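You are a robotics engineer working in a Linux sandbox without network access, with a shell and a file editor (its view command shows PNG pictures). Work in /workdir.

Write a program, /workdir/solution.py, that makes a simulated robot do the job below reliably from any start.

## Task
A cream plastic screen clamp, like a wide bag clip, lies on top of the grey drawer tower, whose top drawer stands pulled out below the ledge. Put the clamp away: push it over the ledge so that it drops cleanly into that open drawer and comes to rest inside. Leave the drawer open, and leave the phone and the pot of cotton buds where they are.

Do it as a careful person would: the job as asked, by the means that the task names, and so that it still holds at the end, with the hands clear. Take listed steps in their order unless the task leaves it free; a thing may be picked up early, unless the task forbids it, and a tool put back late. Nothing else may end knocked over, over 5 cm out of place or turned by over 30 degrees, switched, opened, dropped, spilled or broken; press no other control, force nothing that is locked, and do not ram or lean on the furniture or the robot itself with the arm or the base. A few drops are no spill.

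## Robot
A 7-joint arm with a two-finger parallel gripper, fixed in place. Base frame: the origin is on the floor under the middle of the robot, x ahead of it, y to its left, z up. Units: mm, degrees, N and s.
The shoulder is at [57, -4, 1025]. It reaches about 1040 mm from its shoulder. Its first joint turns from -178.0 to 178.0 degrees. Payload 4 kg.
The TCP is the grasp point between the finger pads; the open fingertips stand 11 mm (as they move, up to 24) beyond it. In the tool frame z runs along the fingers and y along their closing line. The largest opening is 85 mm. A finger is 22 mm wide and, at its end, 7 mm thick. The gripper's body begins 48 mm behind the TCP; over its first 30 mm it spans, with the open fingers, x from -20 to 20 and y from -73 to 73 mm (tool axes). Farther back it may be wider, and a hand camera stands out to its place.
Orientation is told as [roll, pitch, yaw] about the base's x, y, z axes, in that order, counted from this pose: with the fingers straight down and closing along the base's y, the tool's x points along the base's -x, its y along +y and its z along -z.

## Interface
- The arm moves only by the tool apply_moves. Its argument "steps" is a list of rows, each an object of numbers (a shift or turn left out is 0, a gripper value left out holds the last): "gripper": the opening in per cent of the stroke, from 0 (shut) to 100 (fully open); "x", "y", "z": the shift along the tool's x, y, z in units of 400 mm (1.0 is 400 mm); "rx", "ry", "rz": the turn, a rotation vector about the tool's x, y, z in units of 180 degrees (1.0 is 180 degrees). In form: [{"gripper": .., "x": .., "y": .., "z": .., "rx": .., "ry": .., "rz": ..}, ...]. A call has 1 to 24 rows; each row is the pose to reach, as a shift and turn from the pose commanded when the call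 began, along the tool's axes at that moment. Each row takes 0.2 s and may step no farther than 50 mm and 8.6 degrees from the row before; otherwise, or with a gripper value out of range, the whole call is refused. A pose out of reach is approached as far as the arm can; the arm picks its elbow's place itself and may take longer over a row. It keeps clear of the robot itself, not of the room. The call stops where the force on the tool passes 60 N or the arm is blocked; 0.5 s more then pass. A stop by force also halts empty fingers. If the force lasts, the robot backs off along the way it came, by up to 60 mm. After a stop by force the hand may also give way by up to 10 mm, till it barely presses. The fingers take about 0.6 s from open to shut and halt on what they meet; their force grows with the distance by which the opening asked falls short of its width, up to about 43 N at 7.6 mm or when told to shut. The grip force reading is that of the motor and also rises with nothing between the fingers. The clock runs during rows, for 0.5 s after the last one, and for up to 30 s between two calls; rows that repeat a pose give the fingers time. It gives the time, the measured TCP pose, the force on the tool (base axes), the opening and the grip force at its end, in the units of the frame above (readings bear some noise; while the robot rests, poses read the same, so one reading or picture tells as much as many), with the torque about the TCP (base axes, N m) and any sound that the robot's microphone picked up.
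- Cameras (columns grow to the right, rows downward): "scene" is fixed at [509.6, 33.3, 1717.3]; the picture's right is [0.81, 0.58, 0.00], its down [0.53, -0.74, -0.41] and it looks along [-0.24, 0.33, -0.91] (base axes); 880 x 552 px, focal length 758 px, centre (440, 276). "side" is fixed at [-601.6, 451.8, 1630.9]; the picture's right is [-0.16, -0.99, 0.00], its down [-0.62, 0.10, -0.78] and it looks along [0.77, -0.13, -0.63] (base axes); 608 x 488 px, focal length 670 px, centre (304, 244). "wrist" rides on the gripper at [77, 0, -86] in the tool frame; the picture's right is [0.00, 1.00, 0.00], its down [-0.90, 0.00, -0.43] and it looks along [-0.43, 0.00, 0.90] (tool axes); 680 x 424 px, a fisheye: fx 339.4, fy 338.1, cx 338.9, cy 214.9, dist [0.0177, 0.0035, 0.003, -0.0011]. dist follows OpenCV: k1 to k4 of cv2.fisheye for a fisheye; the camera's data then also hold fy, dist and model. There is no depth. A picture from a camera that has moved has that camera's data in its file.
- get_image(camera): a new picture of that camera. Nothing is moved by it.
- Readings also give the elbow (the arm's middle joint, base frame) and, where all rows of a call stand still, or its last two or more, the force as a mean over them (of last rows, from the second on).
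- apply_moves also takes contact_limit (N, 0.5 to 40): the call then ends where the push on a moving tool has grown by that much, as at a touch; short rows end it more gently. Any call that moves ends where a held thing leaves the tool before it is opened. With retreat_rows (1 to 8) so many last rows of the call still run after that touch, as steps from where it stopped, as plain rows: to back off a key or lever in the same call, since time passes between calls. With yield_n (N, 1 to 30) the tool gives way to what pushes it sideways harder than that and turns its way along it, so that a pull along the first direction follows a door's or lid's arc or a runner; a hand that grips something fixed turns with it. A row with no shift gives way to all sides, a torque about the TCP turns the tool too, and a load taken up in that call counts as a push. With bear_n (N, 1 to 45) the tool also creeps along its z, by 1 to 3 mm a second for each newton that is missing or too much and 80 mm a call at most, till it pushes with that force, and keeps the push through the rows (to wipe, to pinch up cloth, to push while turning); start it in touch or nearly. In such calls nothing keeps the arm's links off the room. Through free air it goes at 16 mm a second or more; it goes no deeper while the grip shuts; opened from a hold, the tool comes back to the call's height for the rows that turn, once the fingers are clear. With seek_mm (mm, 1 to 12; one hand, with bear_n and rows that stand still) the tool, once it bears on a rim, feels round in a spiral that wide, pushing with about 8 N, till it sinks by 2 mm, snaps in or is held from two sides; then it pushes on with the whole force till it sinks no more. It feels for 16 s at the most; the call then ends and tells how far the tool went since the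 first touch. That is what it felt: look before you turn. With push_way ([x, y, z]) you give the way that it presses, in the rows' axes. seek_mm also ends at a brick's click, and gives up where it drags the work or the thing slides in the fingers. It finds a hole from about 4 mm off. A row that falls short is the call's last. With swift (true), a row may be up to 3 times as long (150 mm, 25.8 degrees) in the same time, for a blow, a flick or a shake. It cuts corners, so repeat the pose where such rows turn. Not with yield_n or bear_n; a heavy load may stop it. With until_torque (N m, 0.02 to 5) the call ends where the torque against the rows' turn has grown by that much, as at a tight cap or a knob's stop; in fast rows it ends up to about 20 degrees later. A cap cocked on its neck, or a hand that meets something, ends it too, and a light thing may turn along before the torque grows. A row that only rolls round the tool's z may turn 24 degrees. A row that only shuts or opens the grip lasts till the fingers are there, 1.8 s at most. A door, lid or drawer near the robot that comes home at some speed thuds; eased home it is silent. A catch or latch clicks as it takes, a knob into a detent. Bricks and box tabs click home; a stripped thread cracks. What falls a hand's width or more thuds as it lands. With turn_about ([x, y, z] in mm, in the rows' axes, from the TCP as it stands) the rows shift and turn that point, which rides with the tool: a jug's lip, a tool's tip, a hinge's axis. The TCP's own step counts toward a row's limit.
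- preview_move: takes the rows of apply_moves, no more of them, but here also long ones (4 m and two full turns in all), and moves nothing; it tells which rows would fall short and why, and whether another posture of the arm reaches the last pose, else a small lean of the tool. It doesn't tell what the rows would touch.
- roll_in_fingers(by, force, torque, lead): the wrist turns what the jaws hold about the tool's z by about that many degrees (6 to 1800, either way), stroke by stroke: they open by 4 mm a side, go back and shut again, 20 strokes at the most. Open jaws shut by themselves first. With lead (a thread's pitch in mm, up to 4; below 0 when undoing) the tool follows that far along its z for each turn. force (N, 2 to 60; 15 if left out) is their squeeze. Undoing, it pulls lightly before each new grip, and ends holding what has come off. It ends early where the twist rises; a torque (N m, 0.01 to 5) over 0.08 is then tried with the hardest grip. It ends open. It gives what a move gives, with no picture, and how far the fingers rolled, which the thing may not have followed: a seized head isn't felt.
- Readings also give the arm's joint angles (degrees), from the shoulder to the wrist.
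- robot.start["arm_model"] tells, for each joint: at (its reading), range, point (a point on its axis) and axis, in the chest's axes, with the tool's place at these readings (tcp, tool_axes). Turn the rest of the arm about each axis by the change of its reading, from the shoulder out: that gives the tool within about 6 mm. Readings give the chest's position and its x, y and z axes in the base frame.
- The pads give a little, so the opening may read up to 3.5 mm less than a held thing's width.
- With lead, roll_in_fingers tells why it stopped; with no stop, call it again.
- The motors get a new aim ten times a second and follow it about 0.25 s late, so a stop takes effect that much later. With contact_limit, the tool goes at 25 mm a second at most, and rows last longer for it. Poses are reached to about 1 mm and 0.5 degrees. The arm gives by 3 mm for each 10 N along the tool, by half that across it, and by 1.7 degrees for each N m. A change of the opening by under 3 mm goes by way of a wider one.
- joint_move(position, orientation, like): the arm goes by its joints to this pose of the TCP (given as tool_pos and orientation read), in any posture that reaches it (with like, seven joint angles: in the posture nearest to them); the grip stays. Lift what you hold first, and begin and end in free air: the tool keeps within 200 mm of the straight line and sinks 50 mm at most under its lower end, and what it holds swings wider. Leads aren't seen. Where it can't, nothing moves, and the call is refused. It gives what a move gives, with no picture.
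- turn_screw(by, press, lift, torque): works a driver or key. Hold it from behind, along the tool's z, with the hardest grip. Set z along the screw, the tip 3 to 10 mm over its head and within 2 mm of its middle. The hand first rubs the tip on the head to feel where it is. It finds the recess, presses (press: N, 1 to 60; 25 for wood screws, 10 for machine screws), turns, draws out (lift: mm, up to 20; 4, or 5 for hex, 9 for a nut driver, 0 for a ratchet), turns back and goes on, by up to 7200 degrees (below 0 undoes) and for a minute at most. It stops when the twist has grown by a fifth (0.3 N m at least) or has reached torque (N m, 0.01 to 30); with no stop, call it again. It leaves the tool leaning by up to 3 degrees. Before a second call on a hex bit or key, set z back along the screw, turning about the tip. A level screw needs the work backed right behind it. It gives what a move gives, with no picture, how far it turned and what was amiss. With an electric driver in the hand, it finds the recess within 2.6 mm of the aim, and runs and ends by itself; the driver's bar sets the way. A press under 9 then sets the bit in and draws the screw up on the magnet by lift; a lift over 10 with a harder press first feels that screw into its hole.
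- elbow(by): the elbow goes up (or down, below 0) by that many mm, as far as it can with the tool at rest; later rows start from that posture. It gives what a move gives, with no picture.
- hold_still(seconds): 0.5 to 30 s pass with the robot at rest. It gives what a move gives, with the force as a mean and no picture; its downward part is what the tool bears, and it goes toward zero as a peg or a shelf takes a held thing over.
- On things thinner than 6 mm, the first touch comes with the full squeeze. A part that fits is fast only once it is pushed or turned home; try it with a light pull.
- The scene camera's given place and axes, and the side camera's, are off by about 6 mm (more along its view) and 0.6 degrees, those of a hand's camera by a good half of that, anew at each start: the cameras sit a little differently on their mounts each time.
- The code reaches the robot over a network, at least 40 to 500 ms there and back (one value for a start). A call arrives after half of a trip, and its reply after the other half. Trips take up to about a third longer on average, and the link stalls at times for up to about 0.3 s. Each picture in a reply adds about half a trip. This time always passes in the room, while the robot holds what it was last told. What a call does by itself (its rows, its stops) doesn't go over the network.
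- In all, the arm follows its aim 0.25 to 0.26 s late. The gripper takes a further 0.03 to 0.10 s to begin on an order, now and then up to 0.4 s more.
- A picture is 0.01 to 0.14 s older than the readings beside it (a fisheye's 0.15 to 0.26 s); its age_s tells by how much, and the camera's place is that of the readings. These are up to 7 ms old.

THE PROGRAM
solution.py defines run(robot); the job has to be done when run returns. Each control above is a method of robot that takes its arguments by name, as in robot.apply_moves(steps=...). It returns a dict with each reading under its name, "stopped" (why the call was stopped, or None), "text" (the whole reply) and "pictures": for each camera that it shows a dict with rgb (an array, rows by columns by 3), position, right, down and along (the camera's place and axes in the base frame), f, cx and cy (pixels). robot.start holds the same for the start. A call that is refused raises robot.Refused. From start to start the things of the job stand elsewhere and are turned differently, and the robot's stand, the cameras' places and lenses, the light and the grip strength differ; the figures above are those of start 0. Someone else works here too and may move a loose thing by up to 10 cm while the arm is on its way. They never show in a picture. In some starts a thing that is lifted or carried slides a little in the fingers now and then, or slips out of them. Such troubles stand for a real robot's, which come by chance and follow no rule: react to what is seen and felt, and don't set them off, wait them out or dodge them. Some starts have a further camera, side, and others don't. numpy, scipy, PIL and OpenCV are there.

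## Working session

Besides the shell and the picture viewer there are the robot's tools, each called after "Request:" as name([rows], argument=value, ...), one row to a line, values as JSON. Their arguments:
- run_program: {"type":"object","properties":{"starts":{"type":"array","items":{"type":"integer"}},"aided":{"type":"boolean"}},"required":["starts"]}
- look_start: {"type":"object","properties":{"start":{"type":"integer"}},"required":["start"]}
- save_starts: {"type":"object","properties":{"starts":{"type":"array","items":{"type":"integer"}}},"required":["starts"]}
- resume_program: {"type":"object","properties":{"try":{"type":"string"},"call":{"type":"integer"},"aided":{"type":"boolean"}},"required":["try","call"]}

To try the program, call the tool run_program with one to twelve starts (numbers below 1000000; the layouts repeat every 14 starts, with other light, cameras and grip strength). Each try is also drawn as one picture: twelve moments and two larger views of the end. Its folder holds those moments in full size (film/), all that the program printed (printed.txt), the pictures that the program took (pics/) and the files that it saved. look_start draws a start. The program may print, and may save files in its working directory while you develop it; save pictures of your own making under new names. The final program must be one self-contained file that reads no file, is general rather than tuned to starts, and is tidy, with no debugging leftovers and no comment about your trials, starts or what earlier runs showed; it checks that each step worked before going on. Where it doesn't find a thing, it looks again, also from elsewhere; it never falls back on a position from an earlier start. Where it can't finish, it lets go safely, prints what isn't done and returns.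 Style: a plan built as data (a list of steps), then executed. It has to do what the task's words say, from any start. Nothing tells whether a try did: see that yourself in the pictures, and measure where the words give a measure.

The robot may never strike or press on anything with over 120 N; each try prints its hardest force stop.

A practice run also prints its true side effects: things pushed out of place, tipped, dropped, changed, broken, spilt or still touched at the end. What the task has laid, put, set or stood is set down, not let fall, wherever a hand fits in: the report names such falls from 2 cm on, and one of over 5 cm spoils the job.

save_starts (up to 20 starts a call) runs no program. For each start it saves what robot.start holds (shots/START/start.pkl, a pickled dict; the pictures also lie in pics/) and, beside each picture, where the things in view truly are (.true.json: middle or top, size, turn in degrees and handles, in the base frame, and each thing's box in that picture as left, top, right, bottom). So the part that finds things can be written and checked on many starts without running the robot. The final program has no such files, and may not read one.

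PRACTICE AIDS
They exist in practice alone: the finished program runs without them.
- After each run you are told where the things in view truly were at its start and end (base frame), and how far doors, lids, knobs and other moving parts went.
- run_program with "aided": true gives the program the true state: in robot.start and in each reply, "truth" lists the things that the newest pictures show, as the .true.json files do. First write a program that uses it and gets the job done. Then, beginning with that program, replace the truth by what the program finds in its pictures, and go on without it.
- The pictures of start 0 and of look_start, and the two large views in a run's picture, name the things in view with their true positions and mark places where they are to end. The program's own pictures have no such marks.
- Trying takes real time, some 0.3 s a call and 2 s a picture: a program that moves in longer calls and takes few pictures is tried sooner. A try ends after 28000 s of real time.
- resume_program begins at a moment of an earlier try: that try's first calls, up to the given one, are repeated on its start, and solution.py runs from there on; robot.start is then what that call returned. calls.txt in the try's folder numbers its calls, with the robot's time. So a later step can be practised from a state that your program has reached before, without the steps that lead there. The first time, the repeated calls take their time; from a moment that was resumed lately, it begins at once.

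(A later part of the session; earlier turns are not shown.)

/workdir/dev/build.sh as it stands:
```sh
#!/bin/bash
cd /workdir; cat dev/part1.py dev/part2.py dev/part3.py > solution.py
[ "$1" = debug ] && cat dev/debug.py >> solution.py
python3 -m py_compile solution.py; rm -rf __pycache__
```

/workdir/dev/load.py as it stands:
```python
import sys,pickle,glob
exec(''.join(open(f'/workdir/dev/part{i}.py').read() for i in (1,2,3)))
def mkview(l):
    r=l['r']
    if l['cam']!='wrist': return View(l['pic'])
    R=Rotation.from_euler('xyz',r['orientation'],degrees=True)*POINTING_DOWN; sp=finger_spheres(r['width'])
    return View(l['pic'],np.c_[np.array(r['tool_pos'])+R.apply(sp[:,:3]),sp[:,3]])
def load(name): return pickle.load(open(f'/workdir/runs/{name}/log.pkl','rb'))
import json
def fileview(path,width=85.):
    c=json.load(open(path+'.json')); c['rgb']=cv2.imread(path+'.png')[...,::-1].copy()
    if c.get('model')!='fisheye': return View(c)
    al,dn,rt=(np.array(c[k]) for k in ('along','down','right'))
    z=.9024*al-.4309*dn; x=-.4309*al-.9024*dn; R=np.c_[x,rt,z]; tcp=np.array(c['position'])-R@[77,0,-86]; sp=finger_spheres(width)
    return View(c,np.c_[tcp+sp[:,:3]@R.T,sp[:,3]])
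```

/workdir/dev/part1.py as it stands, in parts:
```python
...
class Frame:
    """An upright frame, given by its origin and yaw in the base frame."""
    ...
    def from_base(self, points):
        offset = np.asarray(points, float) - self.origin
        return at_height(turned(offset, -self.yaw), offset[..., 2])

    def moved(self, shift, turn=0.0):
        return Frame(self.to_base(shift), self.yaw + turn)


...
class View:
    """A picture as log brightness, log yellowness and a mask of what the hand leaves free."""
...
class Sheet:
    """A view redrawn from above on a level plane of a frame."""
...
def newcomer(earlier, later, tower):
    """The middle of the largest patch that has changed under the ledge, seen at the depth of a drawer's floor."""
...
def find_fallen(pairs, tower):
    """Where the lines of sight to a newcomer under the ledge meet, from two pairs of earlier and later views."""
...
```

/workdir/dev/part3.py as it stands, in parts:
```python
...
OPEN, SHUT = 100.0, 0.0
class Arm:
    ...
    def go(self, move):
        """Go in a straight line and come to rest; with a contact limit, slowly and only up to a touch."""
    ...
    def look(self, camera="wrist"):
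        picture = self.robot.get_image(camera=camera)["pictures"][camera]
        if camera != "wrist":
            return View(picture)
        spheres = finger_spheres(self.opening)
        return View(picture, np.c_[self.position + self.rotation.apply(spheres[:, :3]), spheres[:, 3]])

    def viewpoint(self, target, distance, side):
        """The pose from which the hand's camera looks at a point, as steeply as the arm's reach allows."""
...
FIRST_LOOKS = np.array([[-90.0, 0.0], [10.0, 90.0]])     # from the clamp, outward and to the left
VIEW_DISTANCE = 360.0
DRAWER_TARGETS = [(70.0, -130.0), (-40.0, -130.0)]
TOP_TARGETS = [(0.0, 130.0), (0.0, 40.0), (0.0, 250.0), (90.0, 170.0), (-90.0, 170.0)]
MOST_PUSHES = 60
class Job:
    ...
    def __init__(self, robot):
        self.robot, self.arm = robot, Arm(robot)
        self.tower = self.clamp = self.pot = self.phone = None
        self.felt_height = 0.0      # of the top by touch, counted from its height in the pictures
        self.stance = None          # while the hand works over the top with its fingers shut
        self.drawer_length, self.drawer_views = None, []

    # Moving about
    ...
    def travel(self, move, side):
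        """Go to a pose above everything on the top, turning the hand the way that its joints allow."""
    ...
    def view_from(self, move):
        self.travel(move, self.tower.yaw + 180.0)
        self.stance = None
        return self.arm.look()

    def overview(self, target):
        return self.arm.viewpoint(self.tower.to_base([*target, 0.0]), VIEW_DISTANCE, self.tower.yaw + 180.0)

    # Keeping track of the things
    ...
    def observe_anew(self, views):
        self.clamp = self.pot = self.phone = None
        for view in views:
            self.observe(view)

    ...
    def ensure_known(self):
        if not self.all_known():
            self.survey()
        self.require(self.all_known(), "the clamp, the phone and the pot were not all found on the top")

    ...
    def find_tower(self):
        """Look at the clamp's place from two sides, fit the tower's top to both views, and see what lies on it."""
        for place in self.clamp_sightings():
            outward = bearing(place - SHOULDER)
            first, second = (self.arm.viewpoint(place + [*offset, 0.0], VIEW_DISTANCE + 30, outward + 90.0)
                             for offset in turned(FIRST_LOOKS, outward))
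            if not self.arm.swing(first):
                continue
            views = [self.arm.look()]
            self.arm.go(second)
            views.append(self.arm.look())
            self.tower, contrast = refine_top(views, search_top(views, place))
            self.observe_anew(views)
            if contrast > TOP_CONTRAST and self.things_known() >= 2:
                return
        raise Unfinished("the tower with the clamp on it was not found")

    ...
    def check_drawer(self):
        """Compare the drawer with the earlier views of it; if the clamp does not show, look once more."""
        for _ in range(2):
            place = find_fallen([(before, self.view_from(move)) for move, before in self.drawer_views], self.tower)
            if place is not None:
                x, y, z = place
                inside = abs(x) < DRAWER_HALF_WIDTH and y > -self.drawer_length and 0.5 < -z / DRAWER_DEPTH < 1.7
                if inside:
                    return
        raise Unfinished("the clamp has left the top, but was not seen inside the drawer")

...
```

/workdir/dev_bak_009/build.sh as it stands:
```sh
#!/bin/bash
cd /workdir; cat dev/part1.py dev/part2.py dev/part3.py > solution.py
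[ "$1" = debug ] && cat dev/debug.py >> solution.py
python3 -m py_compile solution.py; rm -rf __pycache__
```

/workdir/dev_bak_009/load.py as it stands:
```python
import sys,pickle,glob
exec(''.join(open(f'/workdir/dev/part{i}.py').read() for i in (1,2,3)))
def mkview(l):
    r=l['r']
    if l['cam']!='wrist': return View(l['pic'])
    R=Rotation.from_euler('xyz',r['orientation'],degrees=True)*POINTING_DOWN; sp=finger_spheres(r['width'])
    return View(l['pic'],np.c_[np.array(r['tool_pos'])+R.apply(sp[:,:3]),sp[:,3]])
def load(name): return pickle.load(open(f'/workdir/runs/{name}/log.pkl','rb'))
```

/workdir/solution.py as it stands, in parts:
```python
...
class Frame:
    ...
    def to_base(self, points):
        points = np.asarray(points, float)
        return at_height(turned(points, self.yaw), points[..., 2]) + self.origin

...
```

Request:
resume_program(try="018_start516", call=52)

```text
start 516: the program ran to its end; ended at 109 s after 7 calls; force stops 0; side effects: none; picture: runs/019_start516/film.png
truly, at the start (base frame, mm): screen clamp middle [468.0, 350.0, 887.0], turned -40.0 degrees; top drawer tower drawer inside top [350.0, 378.0, 665.0], turned -45.0 degrees; clamp jaw middle [464.0, 346.0, 894.0], turned to -19.0 degrees (shut 0.0, open 20.0)
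truly, at the end (base frame, mm): screen clamp middle [512.0, 400.0, 676.0], turned -50.0 degrees; top drawer tower drawer inside top [350.0, 378.0, 665.0], turned -45.0 degrees; coiled cable middle [280.0, 259.0, 686.0], turned -47.0 degrees; coiled cable middle [280.0, 259.0, 672.0], turned -47.0 degrees; top drawer tower drawer middle [346.0, 375.0, 729.0], slid to 200.0 (shut 0.0, open 304.0); coiled cable middle [179.0, 363.0, 700.0], turned -44.0 degrees; coiled cable middle [179.0, 363.0, 686.0], turned -44.0 degrees; coiled cable middle [179.0, 363.0, 672.0], turned -44.0 degrees; clamp jaw middle [513.0, 400.0, 666.0], turned to -19.0 degrees (shut 0.0, open 20.0); cotton bud pot middle [601.0, 488.0, 927.0], turned -45.0 degrees; phone middle [385.0, 619.0, 884.0], turned -31.0 degrees; bottle cap middle [-35.0, 474.0, 923.0], turned -45.0 degrees
truly, parts that move: clamp jaw turns from 0 (shut) to 20 (open) degrees: -19 at the start, -19 to -19 on the way, -19 at the end; top drawer tower drawer slides from 0 (shut) to 304 (open) mm: 200 at the start, 200 to 200 on the way, 200 at the end; bath lid turns from 0 (shut) to 100 (open) degrees: -0 at the start, -0 to -0 on the way, -0 at the end; second drawer tower drawer slides from 0 (shut) to 304 (open) mm: 0 at the start, 0 to 0 on the way, 0 at the end; start key slides from 0 (shut) to 2 (open) mm: -0 at the start, -0 to -0 on the way, -0 at the end
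apply_moves [259.4, 298.0, 1129.0] None [30.0, 6.2, -5.5, 90.0, -24.2, 88.3, 101.0] [102.2, 14.9, 1441.2]
apply_moves [230.7, 264.5, 947.1] None [27.0, 11.5, -6.8, 120.6, -28.2, 56.8, 118.6] [134.4, 31.0, 1438.1]
True
apply_moves [308.7, 188.7, 948.2] None [16.7, 15.7, 1.7, 114.2, -24.5, 65.5, 133.1] [170.7, 27.5, 1427.9]
True
```

View /workdir/runs/019_start516/film.png

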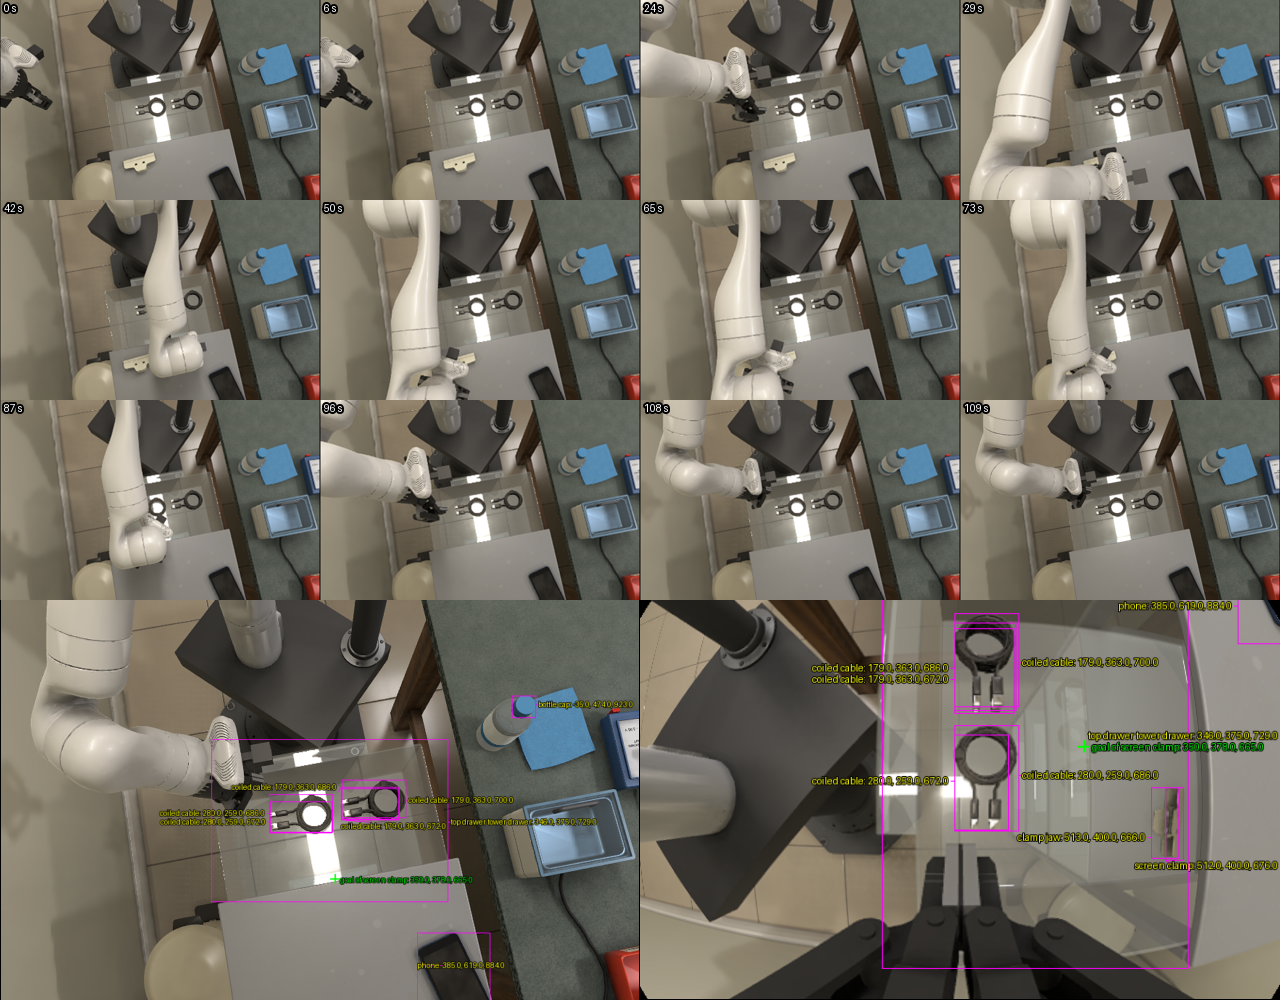

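Request:
resume_program(try="018_start516", call=11)

```text
start 516: the program ran to its end; ended at 33 s after 7 calls; force stops 0; side effects: none; picture: runs/020_start516/film.png
truly, at the start (base frame, mm): screen clamp middle [468.0, 350.0, 887.0], turned -40.0 degrees; top drawer tower drawer inside top [350.0, 378.0, 665.0], turned -45.0 degrees; clamp jaw middle [464.0, 346.0, 894.0], turned to -19.0 degrees (shut 0.0, open 20.0)
truly, at the end (base frame, mm): screen clamp middle [468.0, 350.0, 887.0], turned -40.0 degrees; top drawer tower drawer inside top [350.0, 378.0, 665.0], turned -45.0 degrees; clamp jaw middle [464.0, 346.0, 894.0], turned to -19.0 degrees (shut 0.0, open 20.0); coiled cable middle [280.0, 259.0, 686.0], turned -47.0 degrees; coiled cable middle [280.0, 259.0, 672.0], turned -47.0 degrees; top drawer tower drawer middle [346.0, 375.0, 729.0], slid to 200.0 (shut 0.0, open 304.0); coiled cable middle [179.0, 363.0, 700.0], turned -44.0 degrees; coiled cable middle [179.0, 363.0, 686.0], turned -44.0 degrees; coiled cable middle [179.0, 363.0, 672.0], turned -44.0 degrees; cotton bud pot middle [601.0, 488.0, 927.0], turned -45.0 degrees; phone middle [385.0, 619.0, 884.0], turned -31.0 degrees; bottle cap middle [-35.0, 474.0, 923.0], turned -45.0 degrees
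truly, parts that move: clamp jaw turns from 0 (shut) to 20 (open) degrees: -19 at the start, -19 to -19 on the way, -19 at the end; top drawer tower drawer slides from 0 (shut) to 304 (open) mm: 200 at the start, 200 to 200 on the way, 200 at the end; start key slides from 0 (shut) to 2 (open) mm: -0 at the start, -0 to -0 on the way, -0 at the end; bath lid turns from 0 (shut) to 100 (open) degrees: -0 at the start, -0 to -0 on the way, -0 at the end
apply_moves [259.5, 297.8, 1128.6] None [32.2, 6.3, -2.6, 90.2, -24.8, 88.6, 102.1] [102.7, 17.9, 1441.6]
apply_moves [234.3, 268.3, 948.5] None [33.6, 11.6, 0.7, 120.0, -29.7, 57.8, 120.3] [130.4, 40.0, 1438.1]
True
apply_moves [306.9, 190.5, 949.0] None [20.8, 15.4, 6.3, 114.6, -25.6, 65.9, 134.4] [166.2, 35.1, 1430.0]
True
```

```bash
cd /workdir; cat > dev/t_low.py <<'E'
exec(open('/workdir/dev/load.py').read())
def lv(d):
    out=[]
    for cam,eye,layers in pickle.load(open(f'/workdir/runs/{d}/low.pkl','rb')):
        v=View(cam); v.layers=layers; out.append(v)
    return out
T=Frame([350,378,880],-45).moved([0,8,0])
b,a=lv('020_start516'),lv('019_start516')
pairs=list(zip(b,a))
for p in pairs: print(newcomer(*p,T),T.from_base(p[0].eye),T.from_base(p[1].eye))
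print(find_fallen(pairs,T),T.from_base([512,400,676]))
rows=[]
for p in pairs:
    B,A=(Sheet(v,T,np.array([0,-40.]),260,1.,-210) for v in p)
    g=lambda s:np.dstack([np.uint8(np.clip(np.exp(s.bright)*1.3,0,255))]*3)[::-1]
    rows.append(np.hstack([g(B),g(A),np.dstack([np.uint8(np.clip((A.bright-B.bright)*400+128,0,255))]*3)[::-1],np.dstack([np.uint8(np.clip((A.yellow-B.yellow)*800+128,0,255))]*3)[::-1]]))
cv2.imwrite('/tmp/a.png',np.vstack(rows))
E
python3 dev/t_low.py
```

```text
[ 106.66868077  127.19436052 -210.        ] [ -37.40594872 -167.3111578   179.6       ] [ -37.26452737 -171.8366412   178.1       ]
[ 103.23728814  127.47457627 -210.        ] [  69.01362184 -171.2002451   179.8       ] [  71.77133829 -170.70527035  179.1       ]
[ 102.26629376  118.15511275 -198.05396937] [  98.99494937  122.10764774 -204.        ]
```

View /tmp/a.png

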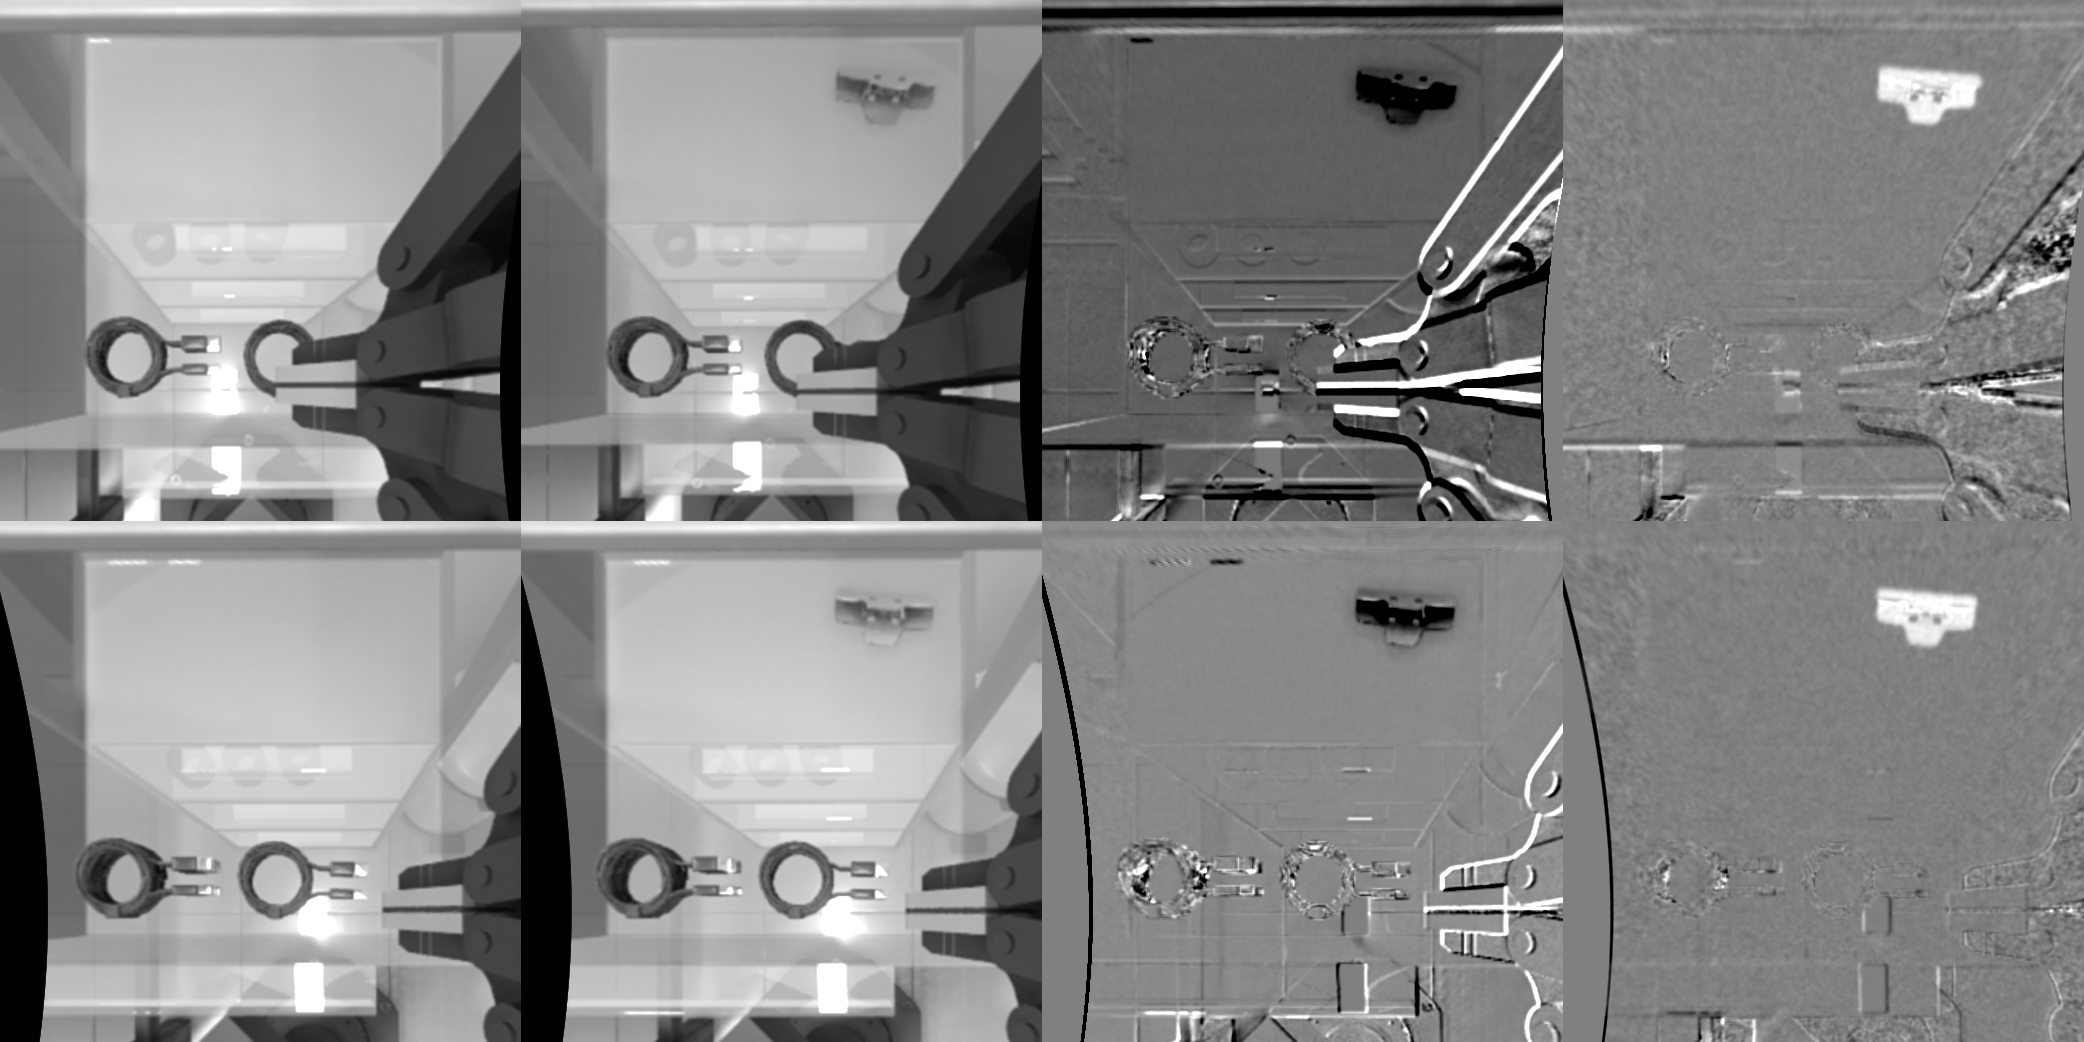

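```bash
cd /workdir; python3 - <<'E'
p='dev/part3.py'; s=open(p).read()
def rep(a,b):
    global s
    assert s.count(a)==1,a
    s=s.replace(a,b)
rep('''VIEW_DISTANCE = 360.0
DRAWER_TARGETS = [(70.0, -130.0), (-40.0, -130.0)]
''','''VIEW_DISTANCE, LOW_VIEW_DISTANCE = 360.0, 180.0
DRAWER_TARGETS = [(70.0, -130.0), (-40.0, -130.0)]
LOW_TARGETS = [(-40.0, -170.0), (70.0, -170.0)]
''')
rep('''        self.drawer_length, self.drawer_views = None, []
''','''        self.drawer_length, self.drawer_views, self.rear_views = None, [], []
''')
rep('''    def overview(self, target):
        return self.arm.viewpoint(self.tower.to_base([*target, 0.0]), VIEW_DISTANCE, self.tower.yaw + 180.0)
''','''    def overview(self, target, distance=VIEW_DISTANCE):
        return self.arm.viewpoint(self.tower.to_base([*target, 0.0]), distance, self.tower.yaw + 180.0)

    def view_rear(self):
        """Views of the drawer's rear under the top, from low over its front; the hand begins and ends high up."""
        views = []
        for target in LOW_TARGETS:
            self.arm.go(self.overview(target, LOW_VIEW_DISTANCE)._replace(gripper=SHUT))
            views.append(self.arm.look())
        self.travel(self.overview(DRAWER_TARGETS[0]), self.tower.yaw + 180.0)
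        return views
''')
rep('''        self.observe_anew(views)
        self.ensure_known()
''','''        self.rear_views = self.view_rear()
        self.observe_anew(views)
        self.ensure_known()
''')
rep('''        """Compare the drawer with the earlier views of it; if the clamp does not show, look once more."""
        for _ in range(2):
            place = find_fallen([(before, self.view_from(move)) for move, before in self.drawer_views], self.tower)
''','''        """Compare the drawer with the earlier views of it, from above and, if need be, under the top."""
        def front():
            return [(before, self.view_from(move)) for move, before in self.drawer_views]

        def rear():
            return list(zip(self.rear_views, self.view_rear()))

        for compared_views in (front, rear, front):
            place = find_fallen(compared_views(), self.tower)
''')
open(p,'w').write(s)
E
dev/build.sh; awk 'length>120' solution.py | wc -l; diff dev/candidate_017.py solution.py; cp solution.py dev/candidate_021.py
```

```text
0
739c739
< VIEW_DISTANCE = 360.0
---
> VIEW_DISTANCE, LOW_VIEW_DISTANCE = 360.0, 180.0
740a741
> LOW_TARGETS = [(-40.0, -170.0), (70.0, -170.0)]
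753c754
<         self.drawer_length, self.drawer_views = None, []
---
>         self.drawer_length, self.drawer_views, self.rear_views = None, [], []
797,798c798,808
<     def overview(self, target):
<         return self.arm.viewpoint(self.tower.to_base([*target, 0.0]), VIEW_DISTANCE, self.tower.yaw + 180.0)
---
>     def overview(self, target, distance=VIEW_DISTANCE):
>         return self.arm.viewpoint(self.tower.to_base([*target, 0.0]), distance, self.tower.yaw + 180.0)
> 
>     def view_rear(self):
>         """Views of the drawer's rear under the top, from low over its front; the hand begins and ends high up."""
>         views = []
>         for target in LOW_TARGETS:
>             self.arm.go(self.overview(target, LOW_VIEW_DISTANCE)._replace(gripper=SHUT))
>             views.append(self.arm.look())
>         self.travel(self.overview(DRAWER_TARGETS[0]), self.tower.yaw + 180.0)
>         return views
892a903
>         self.rear_views = self.view_rear()
961,963c972,980
<         """Compare the drawer with the earlier views of it; if the clamp does not show, look once more."""
<         for _ in range(2):
<             place = find_fallen([(before, self.view_from(move)) for move, before in self.drawer_views], self.tower)
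---
>         """Compare the drawer with the earlier views of it, from above and, if need be, under the top."""
>         def front():
>             return [(before, self.view_from(move)) for move, before in self.drawer_views]
> 
>         def rear():
>             return list(zip(self.rear_views, self.view_rear()))
> 
>         for compared_views in (front, rear, front):
>             place = find_fallen(compared_views(), self.tower)
```

Request:
run_program(starts=[602,603,604,605,606,607,608])

```text
start 602: the program ran to its end; ended at 211 s after 106 calls; force stops 0; side effects: none; picture: runs/021_start602/film.png
truly, at the start (base frame, mm): screen clamp middle [468.0, 476.0, 887.0], turned 35.0 degrees; top drawer tower drawer inside top [314.0, 343.0, 665.0], turned -45.0 degrees; clamp jaw middle [471.0, 471.0, 894.0], turned to -19.0 degrees (shut 0.0, open 20.0); cotton bud pot middle [566.0, 453.0, 927.0], turned -45.0 degrees; phone middle [341.0, 592.0, 884.0], turned -31.0 degrees
truly, at the end (base frame, mm): screen clamp middle [327.0, 344.0, 672.0], turned -70.0 degrees; top drawer tower drawer inside top [314.0, 343.0, 665.0], turned -45.0 degrees; bottle cap middle [-71.0, 438.0, 923.0], turned -45.0 degrees; top drawer tower drawer middle [311.0, 339.0, 729.0], slid to 200.0 (shut 0.0, open 304.0); phone middle [341.0, 592.0, 884.0], turned -31.0 degrees; cotton bud pot middle [566.0, 453.0, 927.0], turned -45.0 degrees; coiled cable middle [143.0, 327.0, 700.0], turned -44.0 degrees; coiled cable middle [245.0, 224.0, 686.0], turned -46.0 degrees
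truly, parts that move: clamp jaw turns from 0 (shut) to 20 (open) degrees: -19 at the start, -19 to -19 on the way, -19 at the end; top drawer tower drawer slides from 0 (shut) to 304 (open) mm: 200 at the start, 200 to 200 on the way, 200 at the end; bottom right spares cabinet drawer slides from 0 (shut) to 125 (open) mm: 0 at the start, 0 to 0 on the way, 0 at the end; third right spares cabinet drawer slides from 0 (shut) to 125 (open) mm: 0 at the start, 0 to 0 on the way, 0 at the end; start key slides from 0 (shut) to 2 (open) mm: -0 at the start, -0 to -0 on the way, -0 at the end; bath lid turns from 0 (shut) to 100 (open) degrees: -0 at the start, -0 to -0 on the way, -0 at the end; power key slides from 0 (shut) to 1 (open) mm: -0 at the start, -0 to -0 on the way, -0 at the end; second drawer tower drawer slides from 0 (shut) to 304 (open) mm: 0 at the start, 0 to 0 on the way, 0 at the end
The clamp lies in the open drawer.

start 603: the program ran to its end; ended at 151 s after 60 calls; force stops 0; side effects: none; picture: runs/021_start603/film.png
truly, at the start (base frame, mm): screen clamp middle [557.0, 296.0, 887.0], turned 1.0 degrees; top drawer tower drawer inside top [350.0, 307.0, 665.0], turned -45.0 degrees; clamp jaw middle [557.0, 289.0, 894.0], turned to -19.0 degrees (shut 0.0, open 20.0)
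truly, at the end (base frame, mm): screen clamp middle [400.0, 238.0, 676.0], turned -58.0 degrees; top drawer tower drawer inside top [350.0, 307.0, 665.0], turned -45.0 degrees; bottle cap middle [-36.0, 403.0, 923.0], turned -45.0 degrees; phone middle [470.0, 463.0, 884.0], turned -31.0 degrees; top drawer tower drawer middle [346.0, 304.0, 729.0], slid to 200.0 (shut 0.0, open 304.0); cotton bud pot middle [601.0, 417.0, 927.0], turned -45.0 degrees
truly, parts that move: clamp jaw turns from 0 (shut) to 20 (open) degrees: -19 at the start, -19 to -19 on the way, -19 at the end; top drawer tower drawer slides from 0 (shut) to 304 (open) mm: 200 at the start, 200 to 200 on the way, 200 at the end; bath lid turns from 0 (shut) to 100 (open) degrees: -0 at the start, -0 to -0 on the way, -0 at the end; start key slides from 0 (shut) to 2 (open) mm: -0 at the start, -0 to -0 on the way, -0 at the end; second drawer tower drawer slides from 0 (shut) to 304 (open) mm: 0 at the start, 0 to 0 on the way, 0 at the end; power key slides from 0 (shut) to 1 (open) mm: -0 at the start, -0 to -0 on the way, -0 at the end
The clamp lies in the open drawer.

start 604: the program ran to its end; ended at 110 s after 58 calls; force stops 0; side effects: none; picture: runs/021_start604/film.png
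truly, at the start (base frame, mm): screen clamp middle [537.0, 373.0, 887.0], turned 21.0 degrees; top drawer tower drawer inside top [385.0, 343.0, 665.0], turned -45.0 degrees; clamp jaw middle [540.0, 367.0, 894.0], turned to -19.0 degrees (shut 0.0, open 20.0); top drawer tower drawer middle [382.0, 339.0, 729.0], slid to 200.0 (shut 0.0, open 304.0)
truly, at the end (base frame, mm): screen clamp middle [429.0, 299.0, 676.0], turned -36.0 degrees; top drawer tower drawer inside top [385.0, 343.0, 665.0], turned -45.0 degrees; bottle cap middle [0.0, 438.0, 923.0], turned -45.0 degrees; phone middle [454.0, 550.0, 884.0], turned -31.0 degrees; top drawer tower drawer middle [382.0, 339.0, 729.0], slid to 200.0 (shut 0.0, open 304.0); cotton bud pot middle [636.0, 453.0, 927.0], turned -45.0 degrees; coiled cable middle [214.0, 327.0, 700.0], turned -44.0 degrees; coiled cable middle [315.0, 224.0, 686.0], turned -46.0 degrees
truly, parts that move: clamp jaw turns from 0 (shut) to 20 (open) degrees: -19 at the start, -19 to -19 on the way, -19 at the end; top drawer tower drawer slides from 0 (shut) to 304 (open) mm: 200 at the start, 200 to 200 on the way, 200 at the end; start key slides from 0 (shut) to 2 (open) mm: -0 at the start, -0 to -0 on the way, -0 at the end; bath lid turns from 0 (shut) to 100 (open) degrees: -0 at the start, -0 to -0 on the way, -0 at the end; second drawer tower drawer slides from 0 (shut) to 304 (open) mm: 0 at the start, 0 to 0 on the way, 0 at the end; power key slides from 0 (shut) to 1 (open) mm: -0 at the start, -0 to -0 on the way, -0 at the end
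The clamp lies in the open drawer.

start 605: the program ran to its end; ended at 180 s after 89 calls; force stops 0; side effects: none; picture: runs/021_start605/film.png
truly, at the start (base frame, mm): screen clamp middle [517.0, 388.0, 887.0], turned 46.0 degrees; top drawer tower drawer inside top [350.0, 378.0, 665.0], turned -45.0 degrees; clamp jaw middle [521.0, 384.0, 894.0], turned to -19.0 degrees (shut 0.0, open 20.0); phone middle [408.0, 521.0, 884.0], turned -31.0 degrees; cotton bud pot middle [601.0, 488.0, 927.0], turned -45.0 degrees; top drawer tower drawer middle [346.0, 375.0, 729.0], slid to 200.0 (shut 0.0, open 304.0)
truly, at the end (base frame, mm): screen clamp middle [333.0, 368.0, 676.0], turned 151.0 degrees; top drawer tower drawer inside top [350.0, 378.0, 665.0], turned -45.0 degrees; phone middle [408.0, 521.0, 884.0], turned -31.0 degrees; bottle cap middle [-36.0, 474.0, 923.0], turned -45.0 degrees; top drawer tower drawer middle [346.0, 375.0, 729.0], slid to 200.0 (shut 0.0, open 304.0); cotton bud pot middle [601.0, 488.0, 927.0], turned -45.0 degrees; coiled cable middle [178.0, 363.0, 700.0], turned -44.0 degrees; coiled cable middle [280.0, 259.0, 686.0], turned -46.0 degrees
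truly, parts that move: clamp jaw turns from 0 (shut) to 20 (open) degrees: -19 at the start, -19 to -19 on the way, -19 at the end; top drawer tower drawer slides from 0 (shut) to 304 (open) mm: 200 at the start, 200 to 200 on the way, 200 at the end; start key slides from 0 (shut) to 2 (open) mm: -0 at the start, -0 to -0 on the way, -0 at the end; bath lid turns from 0 (shut) to 100 (open) degrees: -0 at the start, -0 to -0 on the way, -0 at the end; second drawer tower drawer slides from 0 (shut) to 304 (open) mm: 0 at the start, 0 to 0 on the way, 0 at the end; power key slides from 0 (shut) to 1 (open) mm: -0 at the start, -0 to -0 on the way, -0 at the end
The clamp lies in the open drawer.

start 606: the program ran to its end; ended at 97 s after 52 calls; force stops 0; side effects: none; picture: runs/021_start606/film.png
truly, at the start (base frame, mm): screen clamp middle [533.0, 348.0, 887.0], turned -8.0 degrees; top drawer tower drawer inside top [420.0, 378.0, 665.0], turned -45.0 degrees; clamp jaw middle [532.0, 342.0, 894.0], turned to -19.0 degrees (shut 0.0, open 20.0)
truly, at the end (base frame, mm): screen clamp middle [541.0, 357.0, 672.0], turned -77.0 degrees; top drawer tower drawer inside top [420.0, 378.0, 665.0], turned -45.0 degrees; phone middle [537.0, 538.0, 884.0], turned -31.0 degrees; top drawer tower drawer middle [417.0, 375.0, 729.0], slid to 200.0 (shut 0.0, open 304.0); cotton bud pot middle [672.0, 488.0, 927.0], turned -45.0 degrees; coiled cable middle [351.0, 259.0, 686.0], turned -46.0 degrees
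truly, parts that move: clamp jaw turns from 0 (shut) to 20 (open) degrees: -19 at the start, -19 to -19 on the way, -19 at the end; top drawer tower drawer slides from 0 (shut) to 304 (open) mm: 200 at the start, 200 to 200 on the way, 200 at the end; start key slides from 0 (shut) to 2 (open) mm: -0 at the start, -0 to -0 on the way, -0 at the end; bath lid turns from 0 (shut) to 100 (open) degrees: -0 at the start, -0 to -0 on the way, -0 at the end; second drawer tower drawer slides from 0 (shut) to 304 (open) mm: 0 at the start, 0 to 0 on the way, 0 at the end; power key slides from 0 (shut) to 1 (open) mm: -0 at the start, -0 to -0 on the way, -0 at the end
The clamp lies in the open drawer.

start 607: the program ran to its end; ended at 158 s after 69 calls; force stops 0; side effects: none; picture: runs/021_start607/film.png
truly, at the start (base frame, mm): screen clamp middle [621.0, 344.0, 887.0], turned -134.0 degrees; top drawer tower drawer inside top [420.0, 378.0, 665.0], turned -45.0 degrees
truly, at the end (base frame, mm): screen clamp middle [438.0, 330.0, 676.0], turned -44.0 degrees; top drawer tower drawer inside top [420.0, 378.0, 665.0], turned -45.0 degrees; phone middle [449.0, 492.0, 884.0], turned -31.0 degrees; bottle cap middle [35.0, 474.0, 923.0], turned -45.0 degrees; top drawer tower drawer middle [417.0, 375.0, 729.0], slid to 200.0 (shut 0.0, open 304.0); coiled cable middle [249.0, 363.0, 700.0], turned -44.0 degrees; coiled cable middle [351.0, 259.0, 686.0], turned -46.0 degrees; cotton bud pot middle [672.0, 488.0, 927.0], turned -45.0 degrees; water bottle middle [35.0, 474.0, 844.0], turned -45.0 degrees
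truly, parts that move: clamp jaw turns from 0 (shut) to 20 (open) degrees: -19 at the start, -19 to -19 on the way, -19 at the end; top drawer tower drawer slides from 0 (shut) to 304 (open) mm: 200 at the start, 200 to 200 on the way, 200 at the end; bath lid turns from 0 (shut) to 100 (open) degrees: -0 at the start, -0 to -0 on the way, -0 at the end; start key slides from 0 (shut) to 2 (open) mm: -0 at the start, -0 to -0 on the way, -0 at the end; power key slides from 0 (shut) to 1 (open) mm: -0 at the start, -0 to -0 on the way, -0 at the end; second drawer tower drawer slides from 0 (shut) to 304 (open) mm: 0 at the start, 0 to 0 on the way, 0 at the end
The clamp lies in the open drawer.

start 608: the program ran to its end; ended at 105 s after 56 calls; force stops 0; side effects: none; picture: runs/021_start608/film.png
truly, at the start (base frame, mm): screen clamp middle [484.0, 340.0, 887.0], turned 167.0 degrees; top drawer tower drawer inside top [350.0, 378.0, 665.0], turned -45.0 degrees; clamp jaw middle [485.0, 347.0, 894.0], turned to -19.0 degrees (shut 0.0, open 20.0); bottle cap middle [-36.0, 474.0, 923.0], turned -45.0 degrees; phone middle [416.0, 529.0, 884.0], turned -31.0 degrees; top drawer tower drawer middle [346.0, 375.0, 729.0], slid to 200.0 (shut 0.0, open 304.0); water bottle middle [-36.0, 474.0, 844.0], turned -45.0 degrees; coiled cable middle [178.0, 363.0, 700.0], turned -44.0 degrees
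truly, at the end (base frame, mm): screen clamp middle [367.0, 296.0, 676.0], turned 94.0 degrees; top drawer tower drawer inside top [350.0, 378.0, 665.0], turned -45.0 degrees; phone middle [416.0, 529.0, 884.0], turned -31.0 degrees; bottle cap middle [-36.0, 474.0, 923.0], turned -45.0 degrees; top drawer tower drawer middle [346.0, 375.0, 729.0], slid to 200.0 (shut 0.0, open 304.0); cotton bud pot middle [601.0, 488.0, 927.0], turned -45.0 degrees; coiled cable middle [178.0, 363.0, 700.0], turned -44.0 degrees; coiled cable middle [280.0, 259.0, 686.0], turned -46.0 degrees
truly, parts that move: clamp jaw turns from 0 (shut) to 20 (open) degrees: -19 at the start, -19 to -19 on the way, -19 at the end; top drawer tower drawer slides from 0 (shut) to 304 (open) mm: 200 at the start, 200 to 200 on the way, 200 at the end; start key slides from 0 (shut) to 2 (open) mm: -0 at the start, -0 to -0 on the way, -0 at the end; bath lid turns from 0 (shut) to 100 (open) degrees: -0 at the start, -0 to -0 on the way, -0 at the end; second drawer tower drawer slides from 0 (shut) to 304 (open) mm: 0 at the start, 0 to 0 on the way, 0 at the end; power key slides from 0 (shut) to 1 (open) mm: -0 at the start, -0 to -0 on the way, -0 at the end
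The clamp lies in the open drawer.
```

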